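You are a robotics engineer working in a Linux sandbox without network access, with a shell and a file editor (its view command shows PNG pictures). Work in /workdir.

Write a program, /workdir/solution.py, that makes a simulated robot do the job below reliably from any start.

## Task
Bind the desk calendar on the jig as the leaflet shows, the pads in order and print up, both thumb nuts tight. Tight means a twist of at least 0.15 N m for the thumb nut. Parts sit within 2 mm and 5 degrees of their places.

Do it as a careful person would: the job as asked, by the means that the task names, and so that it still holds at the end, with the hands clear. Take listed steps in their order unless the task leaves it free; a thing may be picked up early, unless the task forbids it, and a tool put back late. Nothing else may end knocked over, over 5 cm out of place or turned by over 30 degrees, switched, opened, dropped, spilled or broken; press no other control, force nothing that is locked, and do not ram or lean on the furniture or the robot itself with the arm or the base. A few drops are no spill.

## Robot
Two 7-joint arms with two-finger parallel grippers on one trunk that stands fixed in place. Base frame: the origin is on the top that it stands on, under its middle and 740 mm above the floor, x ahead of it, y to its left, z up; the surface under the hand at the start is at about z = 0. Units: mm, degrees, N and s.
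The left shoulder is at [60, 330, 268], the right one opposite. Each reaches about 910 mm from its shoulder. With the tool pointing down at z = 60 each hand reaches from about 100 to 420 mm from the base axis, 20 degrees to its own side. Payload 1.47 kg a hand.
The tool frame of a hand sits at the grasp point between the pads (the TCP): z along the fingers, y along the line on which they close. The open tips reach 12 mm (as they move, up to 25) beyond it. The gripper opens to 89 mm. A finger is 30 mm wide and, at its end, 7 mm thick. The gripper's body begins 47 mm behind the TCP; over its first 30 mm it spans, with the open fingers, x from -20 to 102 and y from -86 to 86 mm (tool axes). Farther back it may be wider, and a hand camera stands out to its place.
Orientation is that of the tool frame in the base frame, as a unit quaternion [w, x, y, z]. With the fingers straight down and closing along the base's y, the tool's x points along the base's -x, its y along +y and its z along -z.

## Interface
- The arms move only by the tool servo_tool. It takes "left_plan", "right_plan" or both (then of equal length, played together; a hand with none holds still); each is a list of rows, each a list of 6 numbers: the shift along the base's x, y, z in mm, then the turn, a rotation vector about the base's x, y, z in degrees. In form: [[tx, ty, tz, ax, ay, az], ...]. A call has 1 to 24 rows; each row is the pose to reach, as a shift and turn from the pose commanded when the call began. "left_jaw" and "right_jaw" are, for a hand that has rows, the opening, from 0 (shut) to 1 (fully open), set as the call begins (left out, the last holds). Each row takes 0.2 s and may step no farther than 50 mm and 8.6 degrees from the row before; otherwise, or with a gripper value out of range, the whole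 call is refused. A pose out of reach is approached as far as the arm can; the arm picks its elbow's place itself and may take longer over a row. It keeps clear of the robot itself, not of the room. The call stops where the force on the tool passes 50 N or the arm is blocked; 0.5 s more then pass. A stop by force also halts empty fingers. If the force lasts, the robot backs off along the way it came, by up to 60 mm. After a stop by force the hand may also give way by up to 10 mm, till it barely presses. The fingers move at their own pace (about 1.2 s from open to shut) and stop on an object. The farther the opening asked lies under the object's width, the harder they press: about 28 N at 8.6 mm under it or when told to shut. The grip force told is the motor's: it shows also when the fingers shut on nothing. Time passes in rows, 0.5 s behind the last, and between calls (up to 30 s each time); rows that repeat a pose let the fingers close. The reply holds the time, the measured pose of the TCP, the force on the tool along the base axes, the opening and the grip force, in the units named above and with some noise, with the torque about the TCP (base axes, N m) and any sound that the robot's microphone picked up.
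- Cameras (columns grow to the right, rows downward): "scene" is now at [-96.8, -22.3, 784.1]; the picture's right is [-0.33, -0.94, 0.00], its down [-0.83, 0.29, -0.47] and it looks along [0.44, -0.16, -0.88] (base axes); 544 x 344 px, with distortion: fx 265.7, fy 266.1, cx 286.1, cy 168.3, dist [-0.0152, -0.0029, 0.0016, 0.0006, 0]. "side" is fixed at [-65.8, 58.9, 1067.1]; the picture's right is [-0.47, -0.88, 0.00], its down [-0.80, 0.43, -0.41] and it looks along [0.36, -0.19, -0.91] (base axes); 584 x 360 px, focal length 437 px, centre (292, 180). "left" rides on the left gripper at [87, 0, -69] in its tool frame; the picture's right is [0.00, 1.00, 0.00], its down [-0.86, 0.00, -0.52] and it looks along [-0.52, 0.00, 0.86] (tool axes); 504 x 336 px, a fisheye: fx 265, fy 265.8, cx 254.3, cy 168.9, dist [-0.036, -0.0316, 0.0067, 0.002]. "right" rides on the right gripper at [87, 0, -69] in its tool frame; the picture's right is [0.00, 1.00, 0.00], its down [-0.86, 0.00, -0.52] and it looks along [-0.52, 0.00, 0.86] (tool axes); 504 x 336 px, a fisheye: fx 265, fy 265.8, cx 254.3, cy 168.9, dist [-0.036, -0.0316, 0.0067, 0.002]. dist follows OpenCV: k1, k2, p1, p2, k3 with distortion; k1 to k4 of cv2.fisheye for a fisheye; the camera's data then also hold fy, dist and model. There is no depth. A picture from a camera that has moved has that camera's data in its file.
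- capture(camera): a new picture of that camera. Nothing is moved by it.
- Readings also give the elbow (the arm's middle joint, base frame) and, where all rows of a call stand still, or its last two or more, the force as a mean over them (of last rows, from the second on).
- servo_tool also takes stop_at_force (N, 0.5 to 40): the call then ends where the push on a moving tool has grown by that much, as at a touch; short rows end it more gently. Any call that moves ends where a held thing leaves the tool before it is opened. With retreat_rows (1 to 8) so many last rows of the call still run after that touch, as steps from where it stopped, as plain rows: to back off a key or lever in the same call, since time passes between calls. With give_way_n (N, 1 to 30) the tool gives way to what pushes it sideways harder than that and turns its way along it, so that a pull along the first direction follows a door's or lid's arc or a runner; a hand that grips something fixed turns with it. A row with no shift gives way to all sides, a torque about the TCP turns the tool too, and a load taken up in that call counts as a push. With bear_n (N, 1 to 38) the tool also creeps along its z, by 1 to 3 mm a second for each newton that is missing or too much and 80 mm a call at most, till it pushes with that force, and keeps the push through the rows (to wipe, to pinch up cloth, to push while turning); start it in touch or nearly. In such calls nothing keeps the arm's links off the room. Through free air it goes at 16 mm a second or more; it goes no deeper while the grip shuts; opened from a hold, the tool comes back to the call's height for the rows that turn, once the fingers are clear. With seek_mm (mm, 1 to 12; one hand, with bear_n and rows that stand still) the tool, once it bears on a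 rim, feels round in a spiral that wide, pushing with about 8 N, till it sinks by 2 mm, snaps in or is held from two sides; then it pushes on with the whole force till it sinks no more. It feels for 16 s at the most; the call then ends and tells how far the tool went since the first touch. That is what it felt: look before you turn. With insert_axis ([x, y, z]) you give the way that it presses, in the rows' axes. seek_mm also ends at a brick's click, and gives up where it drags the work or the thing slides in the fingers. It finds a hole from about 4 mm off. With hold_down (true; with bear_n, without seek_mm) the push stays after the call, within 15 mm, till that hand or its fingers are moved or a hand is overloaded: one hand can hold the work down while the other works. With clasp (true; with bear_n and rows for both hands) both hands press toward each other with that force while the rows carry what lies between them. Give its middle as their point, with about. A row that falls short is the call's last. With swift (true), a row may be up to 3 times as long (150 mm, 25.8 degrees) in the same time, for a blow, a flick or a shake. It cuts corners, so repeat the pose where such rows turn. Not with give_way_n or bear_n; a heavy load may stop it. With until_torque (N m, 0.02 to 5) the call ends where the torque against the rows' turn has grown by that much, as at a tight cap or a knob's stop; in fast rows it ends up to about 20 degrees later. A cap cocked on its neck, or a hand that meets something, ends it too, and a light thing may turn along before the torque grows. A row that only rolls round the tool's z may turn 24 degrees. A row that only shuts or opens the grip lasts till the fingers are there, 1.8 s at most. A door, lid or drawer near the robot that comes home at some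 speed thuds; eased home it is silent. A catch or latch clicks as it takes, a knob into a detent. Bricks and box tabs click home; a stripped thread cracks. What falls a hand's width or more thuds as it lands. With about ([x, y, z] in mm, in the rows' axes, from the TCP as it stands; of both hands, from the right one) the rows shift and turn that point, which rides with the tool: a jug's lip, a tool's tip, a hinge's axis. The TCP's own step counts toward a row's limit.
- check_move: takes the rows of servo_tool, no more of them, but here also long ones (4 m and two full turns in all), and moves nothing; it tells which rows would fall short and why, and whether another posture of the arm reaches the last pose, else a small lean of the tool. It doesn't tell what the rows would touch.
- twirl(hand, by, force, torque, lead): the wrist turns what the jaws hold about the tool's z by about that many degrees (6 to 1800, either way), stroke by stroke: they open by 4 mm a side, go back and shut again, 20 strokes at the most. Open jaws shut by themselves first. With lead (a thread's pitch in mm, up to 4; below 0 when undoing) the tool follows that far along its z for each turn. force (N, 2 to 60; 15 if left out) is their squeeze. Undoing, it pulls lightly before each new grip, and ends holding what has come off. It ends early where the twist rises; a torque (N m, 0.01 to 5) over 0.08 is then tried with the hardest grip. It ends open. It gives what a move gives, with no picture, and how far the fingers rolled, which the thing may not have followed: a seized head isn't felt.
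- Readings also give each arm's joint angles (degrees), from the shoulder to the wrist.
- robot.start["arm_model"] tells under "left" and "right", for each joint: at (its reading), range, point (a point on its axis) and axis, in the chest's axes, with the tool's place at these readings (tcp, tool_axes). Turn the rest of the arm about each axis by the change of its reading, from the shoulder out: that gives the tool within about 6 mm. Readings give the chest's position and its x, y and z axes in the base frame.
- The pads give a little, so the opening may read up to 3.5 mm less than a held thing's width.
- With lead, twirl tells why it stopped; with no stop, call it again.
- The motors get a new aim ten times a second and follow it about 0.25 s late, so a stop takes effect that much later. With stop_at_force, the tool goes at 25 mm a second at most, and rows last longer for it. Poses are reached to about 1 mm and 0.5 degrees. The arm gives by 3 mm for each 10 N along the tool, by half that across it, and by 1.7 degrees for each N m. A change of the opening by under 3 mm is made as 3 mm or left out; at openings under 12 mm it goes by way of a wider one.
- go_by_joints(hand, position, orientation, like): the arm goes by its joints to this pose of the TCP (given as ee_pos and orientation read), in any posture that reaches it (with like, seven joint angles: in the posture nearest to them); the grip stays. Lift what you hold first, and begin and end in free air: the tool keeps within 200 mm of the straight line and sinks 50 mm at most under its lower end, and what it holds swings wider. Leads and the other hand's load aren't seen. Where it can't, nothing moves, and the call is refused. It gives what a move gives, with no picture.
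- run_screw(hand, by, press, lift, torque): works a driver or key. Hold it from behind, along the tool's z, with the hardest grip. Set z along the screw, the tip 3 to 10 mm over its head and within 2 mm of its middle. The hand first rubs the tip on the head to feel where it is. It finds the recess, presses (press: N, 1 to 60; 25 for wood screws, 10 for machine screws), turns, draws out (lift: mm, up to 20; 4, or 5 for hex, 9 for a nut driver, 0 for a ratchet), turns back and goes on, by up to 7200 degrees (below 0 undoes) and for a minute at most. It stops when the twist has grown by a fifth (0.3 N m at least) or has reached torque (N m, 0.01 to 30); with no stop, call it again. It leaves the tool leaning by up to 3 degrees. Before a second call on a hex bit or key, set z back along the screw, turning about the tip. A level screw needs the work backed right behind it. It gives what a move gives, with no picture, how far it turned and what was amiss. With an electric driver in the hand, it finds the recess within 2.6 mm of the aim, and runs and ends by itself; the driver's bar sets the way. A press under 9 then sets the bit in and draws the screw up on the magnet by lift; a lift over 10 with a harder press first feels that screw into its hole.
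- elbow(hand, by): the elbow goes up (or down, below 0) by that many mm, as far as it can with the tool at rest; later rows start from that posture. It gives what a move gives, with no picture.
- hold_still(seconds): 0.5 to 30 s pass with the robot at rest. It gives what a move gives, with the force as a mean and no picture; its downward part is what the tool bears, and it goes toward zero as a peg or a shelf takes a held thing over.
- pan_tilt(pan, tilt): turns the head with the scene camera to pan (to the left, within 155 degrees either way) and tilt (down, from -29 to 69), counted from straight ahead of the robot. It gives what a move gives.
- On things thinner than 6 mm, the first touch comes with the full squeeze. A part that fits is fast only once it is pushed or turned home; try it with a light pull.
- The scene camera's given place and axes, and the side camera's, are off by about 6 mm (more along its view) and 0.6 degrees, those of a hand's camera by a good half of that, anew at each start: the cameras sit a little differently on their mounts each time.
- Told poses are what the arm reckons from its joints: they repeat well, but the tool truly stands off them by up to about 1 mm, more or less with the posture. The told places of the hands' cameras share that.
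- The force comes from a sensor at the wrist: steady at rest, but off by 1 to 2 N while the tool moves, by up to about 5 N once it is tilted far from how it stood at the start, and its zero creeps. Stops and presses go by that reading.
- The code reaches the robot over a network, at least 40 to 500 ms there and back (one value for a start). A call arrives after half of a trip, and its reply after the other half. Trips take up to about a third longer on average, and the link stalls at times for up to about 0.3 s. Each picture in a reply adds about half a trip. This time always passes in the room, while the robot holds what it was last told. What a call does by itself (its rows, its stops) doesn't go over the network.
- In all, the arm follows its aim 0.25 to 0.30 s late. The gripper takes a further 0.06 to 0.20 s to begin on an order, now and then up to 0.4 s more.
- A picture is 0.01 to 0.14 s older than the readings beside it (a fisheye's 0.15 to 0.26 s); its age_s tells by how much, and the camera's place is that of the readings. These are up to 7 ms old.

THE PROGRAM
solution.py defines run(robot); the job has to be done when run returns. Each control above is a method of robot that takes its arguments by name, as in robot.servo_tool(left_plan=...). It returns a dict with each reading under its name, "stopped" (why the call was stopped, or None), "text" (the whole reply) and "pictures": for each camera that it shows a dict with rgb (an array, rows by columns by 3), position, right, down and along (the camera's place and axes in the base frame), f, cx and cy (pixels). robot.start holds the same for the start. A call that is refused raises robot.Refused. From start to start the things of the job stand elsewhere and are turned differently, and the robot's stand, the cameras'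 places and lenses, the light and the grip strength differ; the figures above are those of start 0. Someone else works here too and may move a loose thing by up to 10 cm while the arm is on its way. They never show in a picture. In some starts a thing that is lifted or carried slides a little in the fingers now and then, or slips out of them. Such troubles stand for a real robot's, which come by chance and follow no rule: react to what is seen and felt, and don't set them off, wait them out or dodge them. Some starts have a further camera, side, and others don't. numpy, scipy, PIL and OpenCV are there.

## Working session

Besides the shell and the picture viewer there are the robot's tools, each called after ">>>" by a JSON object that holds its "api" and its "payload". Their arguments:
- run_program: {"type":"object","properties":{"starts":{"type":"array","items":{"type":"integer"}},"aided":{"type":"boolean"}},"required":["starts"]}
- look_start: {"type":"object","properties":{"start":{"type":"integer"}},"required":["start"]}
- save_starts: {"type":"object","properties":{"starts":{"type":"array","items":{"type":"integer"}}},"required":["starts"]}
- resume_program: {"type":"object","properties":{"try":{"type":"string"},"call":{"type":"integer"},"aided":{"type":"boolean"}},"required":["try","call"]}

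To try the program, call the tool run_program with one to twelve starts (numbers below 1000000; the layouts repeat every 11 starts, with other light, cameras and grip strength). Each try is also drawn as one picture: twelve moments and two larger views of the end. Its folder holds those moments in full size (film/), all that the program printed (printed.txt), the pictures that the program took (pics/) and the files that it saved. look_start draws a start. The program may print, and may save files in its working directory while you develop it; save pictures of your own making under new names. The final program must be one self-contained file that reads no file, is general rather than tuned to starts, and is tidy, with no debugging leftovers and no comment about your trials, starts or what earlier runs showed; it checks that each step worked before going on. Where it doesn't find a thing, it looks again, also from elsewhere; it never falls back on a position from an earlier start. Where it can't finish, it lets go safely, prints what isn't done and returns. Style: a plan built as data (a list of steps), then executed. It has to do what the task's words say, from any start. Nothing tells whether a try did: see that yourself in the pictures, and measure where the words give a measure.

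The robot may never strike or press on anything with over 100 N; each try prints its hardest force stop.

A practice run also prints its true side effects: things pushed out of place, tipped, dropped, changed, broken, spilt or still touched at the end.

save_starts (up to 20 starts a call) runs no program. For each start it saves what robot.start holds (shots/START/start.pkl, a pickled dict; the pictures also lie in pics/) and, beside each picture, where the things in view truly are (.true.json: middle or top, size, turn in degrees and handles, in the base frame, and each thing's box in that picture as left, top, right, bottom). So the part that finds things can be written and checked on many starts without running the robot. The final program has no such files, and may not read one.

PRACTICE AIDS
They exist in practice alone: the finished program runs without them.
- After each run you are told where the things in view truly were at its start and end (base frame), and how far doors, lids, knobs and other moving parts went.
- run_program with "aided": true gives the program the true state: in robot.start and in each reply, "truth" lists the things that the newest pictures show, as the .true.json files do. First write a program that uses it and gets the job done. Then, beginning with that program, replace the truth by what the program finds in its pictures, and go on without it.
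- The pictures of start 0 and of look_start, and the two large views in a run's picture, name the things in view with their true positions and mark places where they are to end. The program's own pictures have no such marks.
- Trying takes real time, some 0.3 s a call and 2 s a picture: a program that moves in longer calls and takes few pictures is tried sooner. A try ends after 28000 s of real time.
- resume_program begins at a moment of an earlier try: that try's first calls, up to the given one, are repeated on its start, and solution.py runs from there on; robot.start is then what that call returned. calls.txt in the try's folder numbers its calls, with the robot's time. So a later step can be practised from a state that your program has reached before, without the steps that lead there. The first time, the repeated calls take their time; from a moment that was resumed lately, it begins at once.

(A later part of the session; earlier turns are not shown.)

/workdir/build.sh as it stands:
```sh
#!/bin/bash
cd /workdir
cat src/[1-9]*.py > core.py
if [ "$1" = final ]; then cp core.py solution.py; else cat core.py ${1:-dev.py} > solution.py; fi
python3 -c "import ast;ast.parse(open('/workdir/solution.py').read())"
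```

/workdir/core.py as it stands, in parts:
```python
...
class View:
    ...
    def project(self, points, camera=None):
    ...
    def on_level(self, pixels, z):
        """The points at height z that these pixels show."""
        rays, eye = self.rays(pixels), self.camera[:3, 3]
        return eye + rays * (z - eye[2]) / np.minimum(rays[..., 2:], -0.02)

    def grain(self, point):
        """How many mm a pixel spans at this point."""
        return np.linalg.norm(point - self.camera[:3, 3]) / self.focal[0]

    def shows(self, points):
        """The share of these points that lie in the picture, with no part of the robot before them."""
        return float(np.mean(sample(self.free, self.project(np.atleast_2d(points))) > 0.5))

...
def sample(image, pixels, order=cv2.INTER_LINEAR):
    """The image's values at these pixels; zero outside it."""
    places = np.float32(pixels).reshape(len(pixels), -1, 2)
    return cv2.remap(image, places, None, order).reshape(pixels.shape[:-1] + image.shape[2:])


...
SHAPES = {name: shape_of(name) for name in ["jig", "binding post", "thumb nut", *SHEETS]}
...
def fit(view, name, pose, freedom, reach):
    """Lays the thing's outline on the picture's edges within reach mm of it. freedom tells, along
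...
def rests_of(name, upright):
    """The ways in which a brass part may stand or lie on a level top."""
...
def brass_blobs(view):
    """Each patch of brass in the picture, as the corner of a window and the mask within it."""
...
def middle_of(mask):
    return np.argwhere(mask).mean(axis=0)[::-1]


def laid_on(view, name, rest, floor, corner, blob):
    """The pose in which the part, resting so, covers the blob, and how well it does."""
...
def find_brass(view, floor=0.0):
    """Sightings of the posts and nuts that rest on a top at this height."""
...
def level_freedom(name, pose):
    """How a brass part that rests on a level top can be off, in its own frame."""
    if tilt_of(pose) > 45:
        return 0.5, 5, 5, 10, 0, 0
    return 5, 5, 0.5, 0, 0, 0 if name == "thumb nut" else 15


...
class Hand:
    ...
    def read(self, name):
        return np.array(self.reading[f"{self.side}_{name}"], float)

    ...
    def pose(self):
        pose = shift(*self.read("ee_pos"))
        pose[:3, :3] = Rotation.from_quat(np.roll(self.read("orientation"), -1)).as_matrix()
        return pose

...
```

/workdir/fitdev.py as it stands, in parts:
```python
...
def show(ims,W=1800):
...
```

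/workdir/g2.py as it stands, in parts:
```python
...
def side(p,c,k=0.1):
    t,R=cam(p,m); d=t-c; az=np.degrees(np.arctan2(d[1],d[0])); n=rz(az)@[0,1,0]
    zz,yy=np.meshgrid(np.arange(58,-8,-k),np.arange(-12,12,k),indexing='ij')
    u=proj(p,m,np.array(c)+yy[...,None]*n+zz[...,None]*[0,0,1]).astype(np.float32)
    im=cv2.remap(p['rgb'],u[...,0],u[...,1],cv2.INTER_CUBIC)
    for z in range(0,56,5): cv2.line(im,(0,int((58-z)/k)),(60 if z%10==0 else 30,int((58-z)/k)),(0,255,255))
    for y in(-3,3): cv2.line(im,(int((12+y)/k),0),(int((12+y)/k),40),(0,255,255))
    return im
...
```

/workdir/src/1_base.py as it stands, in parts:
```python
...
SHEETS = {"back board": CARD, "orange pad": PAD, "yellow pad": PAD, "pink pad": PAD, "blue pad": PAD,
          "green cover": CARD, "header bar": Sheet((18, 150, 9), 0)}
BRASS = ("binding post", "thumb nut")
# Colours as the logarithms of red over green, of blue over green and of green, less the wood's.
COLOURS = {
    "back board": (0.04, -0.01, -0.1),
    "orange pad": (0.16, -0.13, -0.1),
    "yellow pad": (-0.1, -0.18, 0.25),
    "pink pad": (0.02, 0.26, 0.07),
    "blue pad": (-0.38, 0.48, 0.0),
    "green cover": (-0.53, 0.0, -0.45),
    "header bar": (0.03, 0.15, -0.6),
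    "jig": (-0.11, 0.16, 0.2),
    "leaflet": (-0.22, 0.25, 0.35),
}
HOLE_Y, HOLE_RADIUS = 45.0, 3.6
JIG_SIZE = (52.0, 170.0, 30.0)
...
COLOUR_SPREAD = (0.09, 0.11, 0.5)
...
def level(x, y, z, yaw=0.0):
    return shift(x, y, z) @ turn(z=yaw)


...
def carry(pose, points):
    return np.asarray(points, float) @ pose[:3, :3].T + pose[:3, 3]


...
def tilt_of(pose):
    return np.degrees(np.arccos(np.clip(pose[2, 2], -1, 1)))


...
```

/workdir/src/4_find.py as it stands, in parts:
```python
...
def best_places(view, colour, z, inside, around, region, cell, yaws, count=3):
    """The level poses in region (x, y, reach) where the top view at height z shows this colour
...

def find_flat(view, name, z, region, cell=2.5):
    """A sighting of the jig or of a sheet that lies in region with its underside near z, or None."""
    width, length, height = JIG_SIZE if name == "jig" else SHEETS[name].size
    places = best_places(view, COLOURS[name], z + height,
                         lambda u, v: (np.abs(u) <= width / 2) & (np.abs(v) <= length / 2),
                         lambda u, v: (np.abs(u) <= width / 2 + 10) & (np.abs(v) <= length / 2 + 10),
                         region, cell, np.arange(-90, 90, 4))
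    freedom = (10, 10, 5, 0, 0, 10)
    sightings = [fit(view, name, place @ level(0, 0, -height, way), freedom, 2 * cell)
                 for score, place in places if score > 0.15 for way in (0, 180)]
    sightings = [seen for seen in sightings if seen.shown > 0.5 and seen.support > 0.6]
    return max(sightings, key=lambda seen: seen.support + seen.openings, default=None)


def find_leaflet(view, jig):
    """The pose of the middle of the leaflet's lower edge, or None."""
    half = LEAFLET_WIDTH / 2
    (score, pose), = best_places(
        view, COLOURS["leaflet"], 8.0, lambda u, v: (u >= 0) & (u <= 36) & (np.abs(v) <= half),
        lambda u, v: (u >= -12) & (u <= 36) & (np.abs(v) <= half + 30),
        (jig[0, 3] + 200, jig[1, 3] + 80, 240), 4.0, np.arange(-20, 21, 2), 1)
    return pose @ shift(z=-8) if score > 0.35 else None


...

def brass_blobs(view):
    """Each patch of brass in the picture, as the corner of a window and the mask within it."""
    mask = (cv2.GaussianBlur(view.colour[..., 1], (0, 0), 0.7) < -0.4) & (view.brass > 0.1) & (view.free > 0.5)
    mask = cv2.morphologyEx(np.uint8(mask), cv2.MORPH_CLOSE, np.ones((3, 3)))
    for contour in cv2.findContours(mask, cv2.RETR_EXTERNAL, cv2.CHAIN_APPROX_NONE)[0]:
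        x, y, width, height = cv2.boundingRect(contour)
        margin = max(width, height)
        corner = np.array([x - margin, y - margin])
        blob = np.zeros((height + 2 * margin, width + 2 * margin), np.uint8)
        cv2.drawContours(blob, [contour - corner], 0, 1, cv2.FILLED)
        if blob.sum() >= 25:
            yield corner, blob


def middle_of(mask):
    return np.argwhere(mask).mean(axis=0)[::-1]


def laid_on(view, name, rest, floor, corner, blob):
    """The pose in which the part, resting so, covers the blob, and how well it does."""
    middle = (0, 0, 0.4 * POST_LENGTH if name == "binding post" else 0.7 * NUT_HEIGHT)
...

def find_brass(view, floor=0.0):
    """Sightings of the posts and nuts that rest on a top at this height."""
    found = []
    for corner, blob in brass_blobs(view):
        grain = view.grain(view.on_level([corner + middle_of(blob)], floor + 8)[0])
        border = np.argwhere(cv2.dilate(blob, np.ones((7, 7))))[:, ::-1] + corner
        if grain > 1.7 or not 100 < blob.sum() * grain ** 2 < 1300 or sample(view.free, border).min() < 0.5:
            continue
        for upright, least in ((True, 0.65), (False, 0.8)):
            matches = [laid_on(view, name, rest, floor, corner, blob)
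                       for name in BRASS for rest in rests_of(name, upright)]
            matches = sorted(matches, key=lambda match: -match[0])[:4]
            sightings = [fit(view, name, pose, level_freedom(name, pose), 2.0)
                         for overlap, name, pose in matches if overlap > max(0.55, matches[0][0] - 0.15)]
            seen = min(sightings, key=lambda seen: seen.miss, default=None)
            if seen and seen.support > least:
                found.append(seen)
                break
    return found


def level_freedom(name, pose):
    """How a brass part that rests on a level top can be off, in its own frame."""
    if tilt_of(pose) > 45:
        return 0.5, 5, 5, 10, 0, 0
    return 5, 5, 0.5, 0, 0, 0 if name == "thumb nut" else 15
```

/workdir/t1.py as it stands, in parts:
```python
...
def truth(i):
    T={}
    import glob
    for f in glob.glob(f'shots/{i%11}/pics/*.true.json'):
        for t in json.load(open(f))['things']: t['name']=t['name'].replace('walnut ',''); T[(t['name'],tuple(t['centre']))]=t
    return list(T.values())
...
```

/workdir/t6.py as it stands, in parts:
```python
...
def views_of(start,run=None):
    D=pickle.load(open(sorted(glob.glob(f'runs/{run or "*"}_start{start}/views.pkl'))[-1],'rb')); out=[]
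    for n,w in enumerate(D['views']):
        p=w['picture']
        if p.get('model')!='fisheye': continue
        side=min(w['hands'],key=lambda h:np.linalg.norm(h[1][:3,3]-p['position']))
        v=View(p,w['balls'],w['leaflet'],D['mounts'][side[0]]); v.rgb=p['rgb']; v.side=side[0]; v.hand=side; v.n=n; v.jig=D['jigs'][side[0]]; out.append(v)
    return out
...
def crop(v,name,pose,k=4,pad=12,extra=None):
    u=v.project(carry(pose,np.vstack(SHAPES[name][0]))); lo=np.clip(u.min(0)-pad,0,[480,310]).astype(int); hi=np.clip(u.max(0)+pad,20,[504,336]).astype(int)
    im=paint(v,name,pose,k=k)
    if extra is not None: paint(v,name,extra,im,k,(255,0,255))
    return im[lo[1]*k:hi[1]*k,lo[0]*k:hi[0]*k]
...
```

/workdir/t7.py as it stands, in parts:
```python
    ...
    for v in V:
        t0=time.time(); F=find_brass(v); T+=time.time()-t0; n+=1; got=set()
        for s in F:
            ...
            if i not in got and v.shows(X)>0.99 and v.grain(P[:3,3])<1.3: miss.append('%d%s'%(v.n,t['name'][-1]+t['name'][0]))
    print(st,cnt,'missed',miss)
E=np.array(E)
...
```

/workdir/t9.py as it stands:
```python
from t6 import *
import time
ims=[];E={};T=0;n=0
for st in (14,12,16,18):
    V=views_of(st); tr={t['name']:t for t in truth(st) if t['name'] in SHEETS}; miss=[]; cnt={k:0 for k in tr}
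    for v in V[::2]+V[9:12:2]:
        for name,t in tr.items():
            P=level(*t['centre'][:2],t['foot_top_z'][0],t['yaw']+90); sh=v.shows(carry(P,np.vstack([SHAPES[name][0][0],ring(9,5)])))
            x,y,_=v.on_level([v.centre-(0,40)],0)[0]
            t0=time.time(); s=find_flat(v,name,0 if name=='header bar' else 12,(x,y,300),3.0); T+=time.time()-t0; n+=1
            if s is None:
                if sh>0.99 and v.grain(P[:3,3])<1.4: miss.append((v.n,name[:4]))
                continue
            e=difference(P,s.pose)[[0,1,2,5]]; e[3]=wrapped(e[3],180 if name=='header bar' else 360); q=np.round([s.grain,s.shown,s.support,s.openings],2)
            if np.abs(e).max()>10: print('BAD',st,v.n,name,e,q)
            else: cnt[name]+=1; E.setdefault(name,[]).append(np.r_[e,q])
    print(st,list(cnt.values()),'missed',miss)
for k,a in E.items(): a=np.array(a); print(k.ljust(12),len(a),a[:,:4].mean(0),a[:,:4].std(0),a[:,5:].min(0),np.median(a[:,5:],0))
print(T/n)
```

View /workdir/start0/pics/000_scene.png

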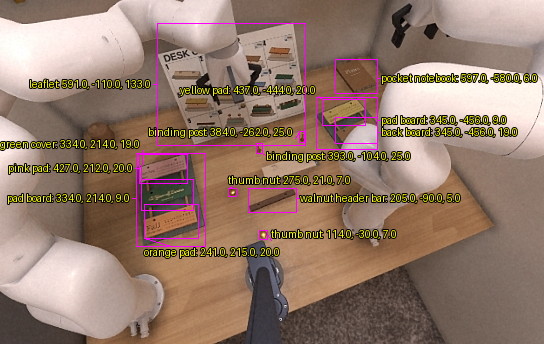

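```bash
cd /workdir && ls pics runs/003_start0/pics runs/005_start0/pics | head -100; cat fitdev.py | grep -n "def show" -A12; python3 - <<'E'
from t1 import *
for i in range(11):
    print(i,' '.join('%s(%d,%d,%d)'%(t['name'].split()[0][:4]+t['name'].split()[-1][0],*t['centre'][:2],t['yaw']) for t in sorted(truth(i),key=lambda t:t['name'])))
E
```

```text
pics:

runs/003_start0/pics:
000_left.json
000_left.png
000_right.json
000_right.png
000_scene.json
000_scene.png
000_side.json
000_side.png
002_left.json
002_left.png
004_left.json
004_left.png
007_left.json
007_left.png
009_left.json
009_left.png
012_left.json
012_left.png
014_left.json
014_left.png
017_left.json
017_left.png
019_left.json
019_left.png
026_left.json
026_left.png
028_left.json
028_left.png
033_left.json
033_left.png
038_left.json
038_left.png
042_left.json
042_left.png
049_left.json
049_left.png
055_left.json
055_left.png
061_left.json
061_left.png
067_left.json
067_left.png
073_left.json
073_left.png
079_left.json
079_left.png
085_left.json
085_left.png
094_left.json
094_left.png
104_right.json
104_right.png

runs/005_start0/pics:
000_left.json
000_left.png
000_right.json
000_right.png
000_scene.json
000_scene.png
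000_side.json
000_side.png
018_scene.json
018_scene.png
020_scene.json
020_scene.png
022_scene.json
022_scene.png
024_scene.json
024_scene.png
026_scene.json
026_scene.png
028_scene.json
028_scene.png
47:def show(ims,W=1800):
48-    rows=[[]]
49-    for im in ims:
50-        if sum(i.shape[1] for i in rows[-1])+im.shape[1]>W and rows[-1]: rows.append([])
51-        rows[-1].append(im)
52-    W=max(sum(i.shape[1] for i in r) for r in rows)
53-    out=[]
54-    for r in rows:
55-        o=np.zeros((max(i.shape[0] for i in r),W,3),np.uint8);x=0
56-        for i in r: o[:i.shape[0],x:x+i.shape[1]]=i; x+=i.shape[1]
57-        out.append(o)
58-    cv2.imwrite('/tmp/m.png',np.vstack(out)[:,:,::-1])
0 backb(345,-456,-83) bindp(384,-262,-76) bindp(393,-104,145) bluep(252,-467,-83) greec(334,214,-91) headb(205,-90,-87) leafl(591,-110,-90) oranp(241,215,-91) padb(345,-456,-83) padb(334,214,-91) pinkp(427,212,-91) pockn(597,-580,-86) thumn(114,-30,180) thumn(275,21,-56) yellp(437,-444,-83)
1 backb(329,-464,-104) bindp(346,-188,123) bindp(199,-21,57) bluep(238,-442,-104) greec(333,240,-99) headb(354,-1,-113) leafl(573,-106,-88) oranp(241,255,-99) padb(329,-464,-104) padb(333,240,-99) pinkp(425,225,-99) scenc(610,267,-80) thumn(149,-281,55) thumn(401,-283,-42) yellp(419,-486,-104)
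2 backb(334,-465,-92) bindp(323,-157,-25) bindp(315,-49,-147) bluep(241,-461,-92) greec(376,231,-86) headb(359,-304,-166) leafl(589,-154,-90) oranp(283,225,-86) padb(334,-465,-92) padb(376,231,-86) pinkp(469,238,-86) pockn(597,-580,-86) thumn(406,25,-109) thumn(209,-195,102) yellp(427,-468,-92)
3 backb(274,-367,-96) bindp(314,-203,-112) bindp(351,-219,144) bluep(181,-356,-96) greec(302,296,-71) headb(310,41,17) leafl(541,-60,-90) oranp(214,265,-71) pinkp(390,326,-71) pockn(547,-530,-86) scenc(557,-10,-81) scenc(557,-128,-84) scenc(558,102,-99) thumn(167,-57,129) thumn(295,-121,90) yellp(366,-377,-96)
4 backb(298,-391,-94) bindp(543,-396,-10) bindp(175,-166,111) bluep(205,-385,-94) greec(440,243,-91) headb(181,-8,124) leafl(595,-114,-91) oranp(347,245,-91) padb(298,-391,-94) padb(440,243,-91) pinkp(533,240,-91) pockn(597,-580,-86) scenc(607,-60,-81) thumn(361,-1,-62) thumn(240,-261,-103) yellp(391,-397,-94)
5 backb(354,-452,-88) bindp(410,-180,-81) bindp(244,102,-127) bluep(261,-455,-88) greec(270,248,-90) headb(194,-22,163) leafl(583,-125,-88) oranp(177,249,-90) padb(354,-452,-88) padb(270,248,-90) pinkp(363,248,-90) pockn(597,-580,-86) thumn(195,-193,7) thumn(329,-141,-128) yellp(447,-449,-88)
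6 backb(311,-436,-88) bindp(229,-295,-163) bindp(189,-110,-138) bluep(218,-438,-88) greec(287,255,-80) headb(435,-178,111) leafl(632,-73,-86) oranp(196,239,-80) padb(311,-436,-88) padb(287,255,-80) pinkp(379,270,-80) pockn(647,-580,-86) thumn(348,22,-12) thumn(562,-446,-111) yellp(404,-433,-88)
7 backb(366,-445,-100) bindp(402,-46,-165) bindp(494,27,47) bluep(274,-429,-100) greec(283,197,-72) headb(449,-124,167) leafl(641,-110,-90) oranp(195,167,-72) padb(366,-445,-100) padb(283,197,-72) pinkp(371,226,-72) pockn(647,-580,-86) thumn(198,-220,13) thumn(451,-210,-12) yellp(457,-461,-100)
8 backb(315,-391,-92) bindp(160,-8,-121) bindp(476,27,29) bluep(222,-388,-92) greec(427,242,-84) headb(493,-171,-110) leafl(644,-90,-90) oranp(334,231,-84) padb(315,-391,-92) padb(427,242,-84) pinkp(519,252,-84) pockn(647,-580,-86) thumn(398,-236,-135) thumn(248,-234,-11) yellp(408,-394,-92)
9 backb(350,-415,-75) bindp(390,-116,-26) bindp(215,-156,14) bluep(260,-439,-75) greec(366,245,-97) headb(429,41,-108) leafl(630,-18,-89) oranp(274,256,-97) padb(350,-415,-75) padb(366,245,-97) pinkp(459,234,-97) pockn(647,-580,-86) thumn(211,-8,167) thumn(542,-307,145) yellp(440,-392,-75)
10 backb(320,-457,-63) bindp(224,-3,116) bindp(597,142,133) bluep(237,-498,-63) greec(350,220,-89) headb(230,-134,87) leafl(641,-110,-90) oranp(257,217,-89) padb(320,-457,-63) pinkp(443,222,-89) scenc(657,-60,-81) scenc(657,-178,-84) scenc(658,52,-99) thumn(483,7,18) thumn(470,-284,162) yellp(403,-415,-63)
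```

```bash
cd /workdir && python3 - <<'E'
from t6 import *
V=views_of(21)
print(len(V),[(v.n,v.side[0]) for v in V])
show([cv2.resize(v.rgb,None,fx=.62,fy=.62,interpolation=cv2.INTER_AREA) for v in V[:20]],1600)
E
cat runs/009_start21/printed.txt; head -30 runs/009_start21/calls.txt
```

```text
23 [(1, 'l'), (2, 'l'), (3, 'l'), (4, 'l'), (5, 'l'), (6, 'l'), (7, 'l'), (8, 'l'), (9, 'l'), (10, 'l'), (11, 'l'), (12, 'l'), (13, 'r'), (14, 'r'), (15, 'r'), (16, 'r'), (17, 'r'), (18, 'r'), (19, 'r'), (20, 'r'), (21, 'r'), (22, 'r'), (23, 'r')]
[ 335.81 -172.33] [ 547.81 -108.33]
mount [-1.08  0.16 -1.37  0.13  0.15  0.23] jig [ 338.07 -173.61] 0.1
8 [0.28 0.2  0.73 0.04]
mount [-2.85  3.26  1.73 -0.19  0.29  0.3 ] jig [ 337.05 -176.03] -0.04
8 [0.3  0.21 0.64 0.05]
time 136.8
1 5.6 s go_by_joints
2 7.0 s go_by_joints
3 8.7 s go_by_joints
4 9.1 s capture
5 11.5 s servo_tool
6 11.9 s capture
7 15.1 s servo_tool
8 17.9 s go_by_joints
9 18.4 s capture
10 20.7 s servo_tool
11 21.2 s capture
12 24.2 s servo_tool
13 27.3 s go_by_joints
14 27.7 s capture
15 30.0 s servo_tool
16 30.4 s capture
17 33.5 s servo_tool
18 36.2 s go_by_joints
19 36.6 s capture
20 39.0 s servo_tool
21 39.4 s capture
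22 44.1 s servo_tool
23 46.0 s go_by_joints
24 46.5 s capture
25 48.6 s go_by_joints
26 49.0 s capture
27 51.8 s go_by_joints
28 52.2 s capture
29 54.8 s go_by_joints
30 55.2 s capture
```

View /tmp/m.png

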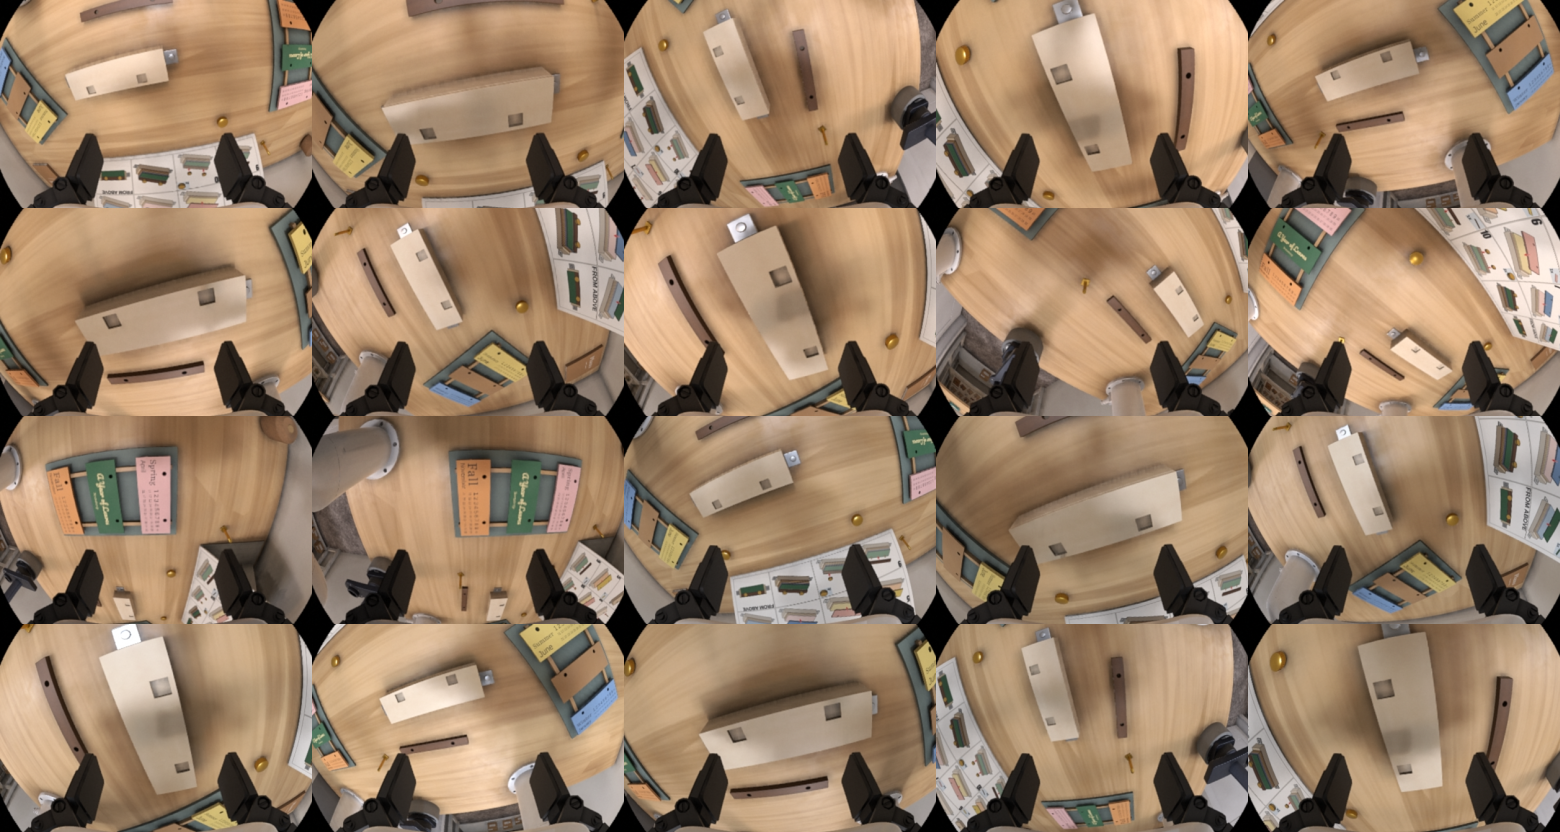

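```bash
cd /workdir && python3 - <<'E'
import re
s=open('t1.py').read()
s=s.replace("glob.glob(f'shots/{i%11}/pics/*.true.json')","glob.glob(f'shots/{i if i<31 else i%11}/pics/*.true.json')")
open('t1.py','w').write(s)
E
cat > t10.py <<'E'
from t6 import *
C={}
for st in (14,12,13,16,18,21):
    V=views_of(st); tr={t['name']:t for t in truth(st) if t['name'] in SHEETS}
    for v in V:
        for name,t in tr.items():
            P=level(*t['centre'][:2],t['foot_top_z'][0],t['yaw']+90); w,l,h=SHEETS[name].size
            g=np.stack(np.meshgrid(np.linspace(-.3,.3,5)*w,np.linspace(-.42,.42,15)*l,h),-1).reshape(-1,3)
            if v.shows(carry(P,g))>.99 and v.grain(P[:3,3])<1.5: C.setdefault(name,[]).append(np.median(sample(v.colour,v.project(carry(P,g))),0))
        g=np.stack(np.meshgrid(np.linspace(-15,15,5),np.linspace(-70,70,15),30),-1).reshape(-1,3)
        if v.shows(carry(v.jig,g))>.99: C.setdefault('jig',[]).append(np.median(sample(v.colour,v.project(carry(v.jig,g))),0))
for k,a in C.items(): a=np.array(a); print(k.ljust(12),len(a),np.median(a,0),a.std(0),a.min(0),a.max(0),COLOURS[k])
E
python3 t10.py; python3 t7.py
```

```text
header bar   51 [ 0.1   0.03 -0.68] [0.03 0.05 0.16] [-0.01 -0.03 -1.02] [ 0.13  0.17 -0.18] (0.03, 0.15, -0.6)
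jig          108 [-0.09  0.14  0.22] [0.02 0.03 0.18] [-0.14  0.07 -0.22] [-0.04  0.19  0.58] (-0.11, 0.16, 0.2)
back board   23 [ 0.05 -0.03 -0.17] [0.02 0.02 0.15] [ 0.02 -0.09 -0.68] [0.1  0.   0.02] (0.04, -0.01, -0.1)
blue pad     19 [-0.37  0.47 -0.16] [0.01 0.01 0.13] [-0.39  0.45 -0.41] [-0.34  0.5   0.02] (-0.38, 0.48, 0.0)
green cover  13 [-0.53  0.03 -0.26] [0.02 0.02 0.1 ] [-0.56 -0.02 -0.54] [-0.49  0.05 -0.14] (-0.53, 0.0, -0.45)
orange pad   9 [ 0.13 -0.1   0.01] [0.02 0.02 0.09] [ 0.12 -0.15 -0.24] [ 0.17 -0.09  0.08] (0.16, -0.13, -0.1)
pink pad     11 [0.01 0.27 0.16] [0.01 0.01 0.05] [0.   0.26 0.  ] [0.02 0.28 0.21] (0.02, 0.26, 0.07)
yellow pad   12 [-0.09 -0.19  0.21] [0.02 0.02 0.12] [-0.11 -0.24 -0.1 ] [-0.05 -0.18  0.33] (-0.1, -0.18, 0.25)
BAD 14 3 thumb nut [177.97 -60.95  11.39] 90 [10.97 -3.95 11.39] 1.2 [1.   0.86]
BAD 14 9 thumb nut [ 299.61 -109.3    11.41] 90 [ 4.61 11.7  11.41] 1.22 [1.   0.86]
BAD 14 15 thumb nut [180.31 -57.63  11.4 ] 90 [13.31 -0.63 11.4 ] 1.21 [1.   0.83]
14 {0: 7, 1: 5, 2: 8, 3: 16} missed ['1tb', '1tt', '2tb', '2tb', '3tb', '3tb', '3tt', '5tb', '5tt', '7tb', '7tt', '9tt', '9tt', '15tb', '15tt', '17tt', '21tb', '21tb']
12 {0: 15, 1: 3, 2: 6, 3: 12} missed ['2tt', '9tb', '15tb', '16tb', '17tb', '17tt']
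BAD 13 15 thumb nut [ 217.71 -187.26   11.46] 90 [ 8.71  7.74 11.46] 1.14 [1.   0.97]
13 {0: 7, 1: 13, 2: 11, 3: 12} missed ['1tb', '1tt', '2tb', '3tb', '3tt', '4tb', '5tt', '7tb', '7tt', '9tb', '13tb', '14tb', '15tb', '15tt', '17tb', '17tt', '19tb']
BAD 16 9 thumb nut [ 188.91 -196.25   11.42] 90 [-6.09 -3.25 11.42] 1.53 [1. 1.]
BAD 16 19 thumb nut [ 337.99 -141.26   11.37] 90 [ 8.99 -0.26 11.37] 1.19 [1.   0.93]
BAD 16 21 binding post [ 408.74 -184.89    6.97] 95 [-1.26 -4.89  6.97] 1.14 [1.   0.82]
BAD 16 21 thumb nut [ 209.11 -196.23   11.38] 90 [14.11 -3.23 11.38] 1.19 [1.   0.83]
16 {0: 9, 1: 2, 2: 7, 3: 15} missed ['1tb', '1tt', '2tb', '2tt', '3tt', '5tt', '7tt', '10tb', '13tb', '13tt', '14tt', '15tt', '17tt', '19tt', '21tb', '21tt']
BAD 18 21 binding post [403.76 -52.05   7.16] 95 [ 1.76 -6.05  7.16] 1.46 [1.   0.88]
18 {0: 12, 1: 2, 2: 6, 3: 15} missed ['3tt', '5tt', '10tb', '17tt']
BAD 21 7 binding post [232.73  -5.73   7.28] 95 [ 8.73 -2.73  7.28] 1.3 [1.   0.81]
BAD 21 11 binding post [594.88 148.5    7.01] 95 [-2.12  6.5   7.01] 1.4 [1.   0.94]
BAD 21 19 binding post [226.2  -10.36   7.29] 95 [ 2.2  -7.36  7.29] 1.32 [1.   0.84]
21 {0: 0, 1: 0, 2: 9, 3: 12} missed ['9tb']
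75 mean [ 0.09  0.56 -0.09 -0.06  0.97] std [1.1  0.96 0.08 3.91 0.04] max [ 3.04  3.99  0.36 28.9   1.  ] 0.8214285714285714
129 mean [-0.47  0.16 -0.    0.    0.98] std [1.6  2.06 0.07 0.   0.05] max [4.16 5.37 0.27 0.   1.  ] 0.7058823529411765
0.22864178470943286
```

```bash
cd /workdir && cat > t11.py <<'E'
from t6 import *
import sys
ims=[]
for st,ns in ((21,(3,7,9,11,12,15,19)),(14,(1,2,3,5,9)),(16,(1,2,21))):
  V={v.n:v for v in views_of(st)}
  for n in ns:
    v=V[n]
    for t in truth(st):
        if t['name'] not in BRASS: continue
        P=level(*t['centre'][:2],0,t['yaw']); X=carry(P,np.vstack(SHAPES[t['name']][0]))
        if v.shows(X)<.99 or v.grain(P[:3,3])>1.5: continue
        if any(np.hypot(*(s.pose[:2,3]-P[:2,3]))<5 and tilt_of(s.pose)<5 for s in find_brass(v)): continue
        c=v.project(X).mean(0).astype(int); c=np.clip(c,25,[479,311]); sl=(slice(c[1]-25,c[1]+25),slice(c[0]-25,c[0]+25))
        mask=(cv2.GaussianBlur(v.colour[...,1],(0,0),.7)<-.4)&(v.brass>.1)
        a=cv2.resize(v.rgb[sl],None,fx=3,fy=3,interpolation=cv2.INTER_CUBIC)
        b=cv2.resize(np.dstack([np.clip(v.brass[sl]*500,0,255),np.clip(-v.colour[sl][...,1]*300,0,255),mask[sl]*255]).astype(np.uint8),None,fx=3,fy=3,interpolation=cv2.INTER_NEAREST)
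        im=np.vstack([a,b]); cv2.putText(im,'%d/%d %.1f'%(st,n,v.grain(P[:3,3])),(2,12),0,.45,(255,255,255)); ims.append(im)
show(ims[:20],1500)
E
python3 t11.py
```

```text
(no output)
```

View /tmp/m.png

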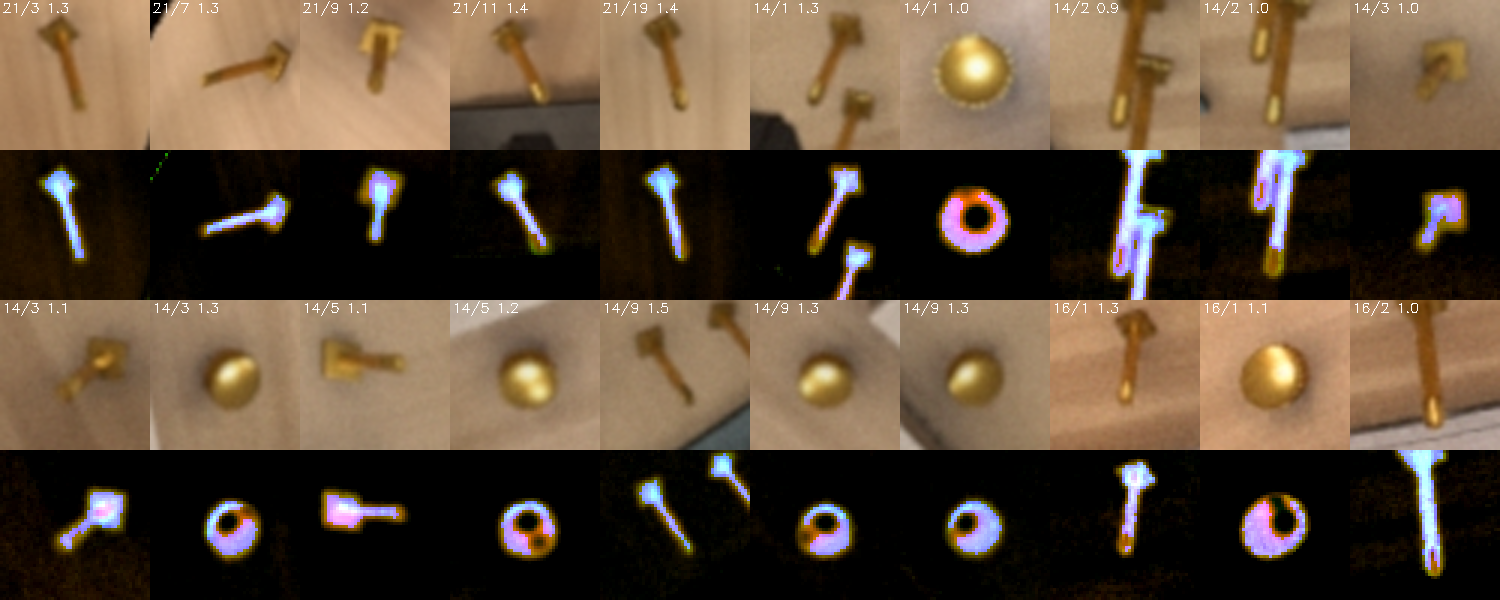

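```bash
cd /workdir && python3 - <<'E'
from t6 import *
for i in range(22):
    print(i,[(t['size'],t['foot_top_z']) for t in truth(i) if t['name'] in BRASS and t['name'][0]=='b'][:1],[(t['size']) for t in truth(i) if t['name']=='thumb nut'][:1], {tuple(t['size']) for t in truth(i) if t['name'] in SHEETS}) if i in(0,5,10,21) else 0
V={v.n:v for v in views_of(21)}; ims=[]
for n in (3,9,19):
    v=V[n]
    for corner,blob in brass_blobs(v):
        p=v.on_level([corner+middle_of(blob)],8)[0]
        if np.hypot(p[0]-224,p[1]+3)>60: continue
        M=sorted([laid_on(v,name,rest,0,corner,blob) for name in BRASS for rest in rests_of(name,True)],key=lambda m:-m[0])
        print(n,p,blob.sum()*v.grain(p)**2,[(round(m[0],2),m[1][0],m[2][:2,3]) for m in M[:3]])
        s=fit(v,M[0][1],M[0][2],level_freedom(M[0][1],M[0][2]),2); print(s.pose[:3,3],s.support,s.miss)
        ims.append(crop(v,M[0][1],s.pose,k=8))
show(ims)
E
```

```text
0 [([14.0, 14.0, 50.0], [0.0, 50.0])] [[23.0, 23.0, 14.0]] {(150.0, 56.0, 3.0), (150.0, 18.0, 9.0), (150.0, 56.0, 6.0)}
5 [([14.0, 14.0, 50.0], [0.0, 50.0])] [[23.0, 23.0, 14.0]] {(150.0, 56.0, 3.0), (150.0, 18.0, 9.0), (150.0, 56.0, 6.0)}
10 [([14.0, 14.0, 50.0], [0.0, 50.0])] [[23.0, 23.0, 14.0]] {(150.0, 56.0, 3.0), (150.0, 18.0, 9.0), (150.0, 56.0, 6.0)}
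21 [([14.0, 14.0, 50.0], [0.0, 50.0])] [[23.0, 23.0, 14.0]] {(150.0, 56.0, 3.0), (150.0, 18.0, 9.0), (150.0, 56.0, 6.0)}
3 [225.07   7.23   8.  ] 233.16513775970094 [(np.float64(0.53), 'b', array([225.94,  -2.15])), (np.float64(0.52), 'b', array([225.82,  -2.44])), (np.float64(0.52), 'b', array([225.81,  -1.71]))]
[225.77  -1.09  -0.04] 0.9512195121951219 0.3932397315370975
9 [224.8   -2.27   8.  ] 145.16810207204603 [(np.float64(0.44), 'b', array([226.71,  -0.79])), (np.float64(0.44), 'b', array([226.59,  -0.9 ])), (np.float64(0.44), 'b', array([226.57,  -0.76]))]
[226.23  -1.29  -0.01] 1.0 0.2655604153277603
19 [224.17   4.38   8.  ] 230.19673538015834 [(np.float64(0.52), 'b', array([225.48,  -5.59])), (np.float64(0.52), 'b', array([225.43,  -4.84])), (np.float64(0.51), 'b', array([225.36,  -5.7 ]))]
[225.18  -4.1   -0.02] 0.975609756097561 0.2976499574936068
```

View /tmp/m.png

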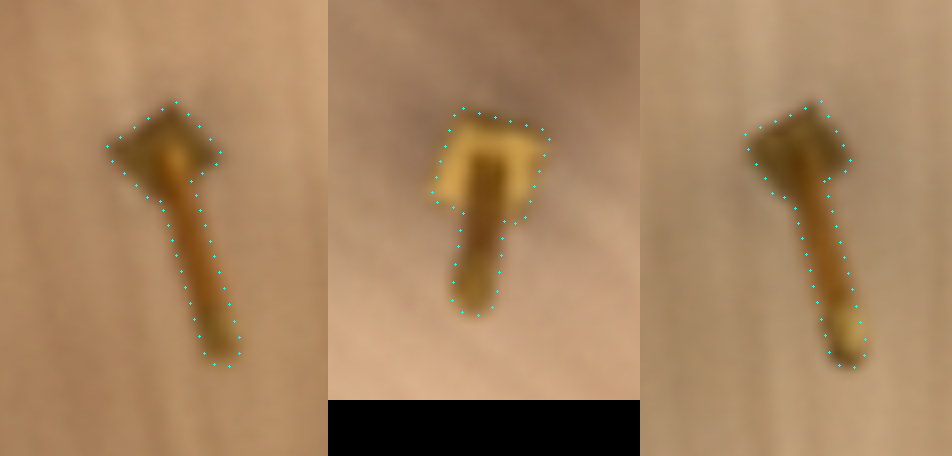

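```bash
cd /workdir && python3 - <<'E'
s=open('src/4_find.py').read()
a=s.index('def brass_blobs'); b=s.index('def middle_of')
s=s[:a]+'''def brass_blobs(view):
    """Each patch of brass in the picture, as the corner of a window and the mask within it."""
    blue = cv2.GaussianBlur(view.colour[..., 1], (0, 0), 0.7)
    near = cv2.dilate(np.uint8(blue < -0.4), np.ones((7, 7))) > 0
    mask = near & ((blue < -0.28) & (view.brass > 0.06) | (view.brass > 0.16)) & (view.free > 0.5)
    mask = cv2.morphologyEx(np.uint8(mask), cv2.MORPH_CLOSE, np.ones((3, 3)))
    for contour in cv2.findContours(mask, cv2.RETR_EXTERNAL, cv2.CHAIN_APPROX_NONE)[0]:
        x, y, width, height = cv2.boundingRect(contour)
        margin = max(width, height)
        corner = np.array([x - margin, y - margin])
        blob, hull = np.zeros((2, height + 2 * margin, width + 2 * margin), np.uint8)
        cv2.drawContours(blob, [contour - corner], 0, 1, cv2.FILLED)
        cv2.fillConvexPoly(hull, cv2.convexHull(contour - corner), 1)
        if blob.sum() >= 25:
            window = np.stack(np.meshgrid(*map(np.arange, blob.shape[::-1])), axis=-1) + corner
            glint = sample(view.colour[..., 2], window) > 0.3
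            yield corner, blob | hull & glint


'''+s[b:]
a=s.index('def find_brass'); b=s.index('def level_freedom')
s=s[:a]+'''def find_brass(view, floor=0.0):
    """Sightings of the posts and nuts that rest on a top at this height, and the places of brass
    that could not be made out."""
    found, doubts = [], []
    for corner, blob in brass_blobs(view):
        place = view.on_level([corner + middle_of(blob)], floor + 10)[0]
        grain = view.grain(place)
        if grain > 2.2 or not 100 < blob.sum() * grain ** 2 < 2000:
            continue
        for upright, least in ((True, 0.7), (False, 0.8))[:(grain < 1.7) + (grain < 0.9)]:
            matches = [laid_on(view, name, rest, floor, corner, blob)
                       for name in BRASS for rest in rests_of(name, upright)]
            matches = sorted(matches, key=lambda match: -match[0])[:4]
            sightings = [fit(view, name, pose, level_freedom(name, pose), 2.0)
                         for overlap, name, pose in matches if overlap > max(0.5, matches[0][0] - 0.15)]
            seen = min(sightings, key=lambda seen: seen.miss, default=None)
            if seen and seen.support > least and seen.shown > 0.9:
                found.append(seen)
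                break
        else:
            doubts.append(place)
    return found, doubts


'''+s[b:]
a=s.index('def find_flat'); b=s.index('def find_leaflet')
s=s[:a]+'''def coloured_as(view, seen):
    """The name of the colour that the top of this flat thing is most like."""
    top = SHAPES[seen.name][0][0]
    grid = np.stack(np.meshgrid(np.linspace(-0.7, 0.7, 7), np.linspace(-0.9, 0.9, 21), 1), axis=-1).reshape(-1, 3)
    pixels = view.project(carry(seen.pose, grid * top.max(axis=0)))
    colours = sample(view.colour, pixels)[sample(view.free, pixels) > 0.5]
    if len(colours) < 20:
        return None
    colour = np.median(colours, axis=0)
    return min(COLOURS, key=lambda name: np.linalg.norm((colour - COLOURS[name]) / COLOUR_SPREAD))


def find_flat(view, name, z, region, cell=2.5):
    """A sighting of the jig or of a sheet that lies in region with its underside near z, or None."""
    width, length, height = JIG_SIZE if name == "jig" else SHEETS[name].size
    places = best_places(view, COLOURS[name], z + height,
                         lambda u, v: (np.abs(u) <= width / 2) & (np.abs(v) <= length / 2),
                         lambda u, v: (np.abs(u) <= width / 2 + 10) & (np.abs(v) <= length / 2 + 10),
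                         region, cell, np.arange(-90, 90, 4))
    freedom = (10, 10, 5, 0, 0, 10)
    sightings = [fit(view, name, place @ level(0, 0, -height, way), freedom, 2 * cell)
                 for score, place in places if score > 0.15 for way in (0, 180)]
    least = 0.6 if name == "jig" else 0.8
    sightings = [seen for seen in sightings if seen.shown > 0.5 and seen.support > least
                 and (name == "jig" or seen.openings > 0.7) and coloured_as(view, seen) == name]
    return max(sightings, key=lambda seen: seen.support + seen.openings, default=None)


'''+s[b:]
open('src/4_find.py','w').write(s)
s=open('src/1_base.py').read()
a=s.index('COLOURS = {'); b=s.index('HOLE_Y, HOLE_R')
s=s[:a]+'''COLOURS = {
    "back board": (0.05, -0.02, -0.15),
    "orange pad": (0.15, -0.11, -0.03),
    "yellow pad": (-0.1, -0.18, 0.22),
    "pink pad": (0.02, 0.27, 0.12),
    "blue pad": (-0.37, 0.47, -0.1),
    "green cover": (-0.53, 0.02, -0.35),
    "header bar": (0.09, 0.06, -0.68),
    "jig": (-0.1, 0.15, 0.2),
    "leaflet": (-0.22, 0.25, 0.35),
}
'''+s[b:]
open('src/1_base.py','w').write(s)
s=open('t7.py').read().replace('F=find_brass(v);','F,Dn=find_brass(v); dd+=[p for p in Dn if min(np.hypot(*(p[:2]-t["centre"][:2])) for t in tr)>40];').replace('miss=[]','miss=[]; dd=[]').replace("'missed',miss","'missed',miss,'doubts',np.round(dd)[:,:2].astype(int).tolist() if dd else ''")
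open('t7.py','w').write(s)
E
./build.sh final; python3 t7.py; python3 t9.py
```

```text
14 [6, 3, 5, 2, 7, 1, 5] missed [(1, 'head'), (19, 'head'), (12, 'gree')]
BAD 12 13 pink pad [ -9.9  -36.6    2.55 179.98] [1.57 0.97 0.89 0.71]
12 [4, 2, 3, 2, 5, 2, 4] missed [(1, 'head'), (13, 'head')]
BAD 16 1 yellow pad [ -2.13  32.2   -0.23 179.34] [1.78 0.79 0.91 0.71]
16 [4, 2, 2, 2, 5, 2, 9] missed []
BAD 18 13 blue pad [  3.54  13.5   -1.68 179.99] [1.59 1.   0.83 0.79]
18 [5, 5, 3, 3, 5, 4, 9] missed [(7, 'head')]
back board   19 [0.11 1.45 0.85 0.02] [1.19 1.25 0.95 0.32] [0.65 0.83 0.79] [1.   0.99 1.  ]
blue pad     22 [0.73 0.65 0.6  0.04] [1.1  1.14 0.98 0.3 ] [0.52 0.98 0.96] [1. 1. 1.]
header bar   27 [-0.06 -0.29 -0.22  0.2 ] [1.56 1.55 0.94 0.28] [0.88 0.85 0.75] [1.   0.99 1.  ]
yellow pad   13 [-0.12  1.54  1.33  0.04] [1.22 1.49 0.74 0.27] [0.58 0.95 0.96] [0.81 0.99 1.  ]
orange pad   12 [ 0.15  0.46  0.51 -0.04] [1.49 1.8  1.61 0.14] [0.59 0.84 0.92] [0.97 0.99 1.  ]
pink pad     9 [-0.47 -0.1   0.42 -0.03] [1.13 1.1  0.85 0.12] [0.87 1.   1.  ] [1. 1. 1.]
green cover  9 [-0.1   0.19 -0.61 -0.02] [1.05 1.71 1.   0.22] [0.5  0.85 0.96] [1.   0.96 1.  ]
1.241472343401033Traceback (most recent call last):
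  File "/workdir/t7.py", line 7, in <module>
    t0=time.time(); F,Dn=find_brass(v); dd+=[p for p in Dn if min(np.hypot(*(p[:2]-t["centre"][:2])) for t in tr)>40]; T+=time.time()-t0; n+=1; got=set()
                         ~~~~~~~~~~^^^
  File "/workdir/core.py", line 665, in find_brass
    for upright, least in ((True, 0.7), (False, 0.8))[:(grain < 1.7) + (grain < 0.9)]:
                          ~~~~~~~~~~~~~~~~~~~~~~~~~~~^^^^^^^^^^^^^^^^^^^^^^^^^^^^^^^^
TypeError: slice indices must be integers or None or have an __index__ method
```

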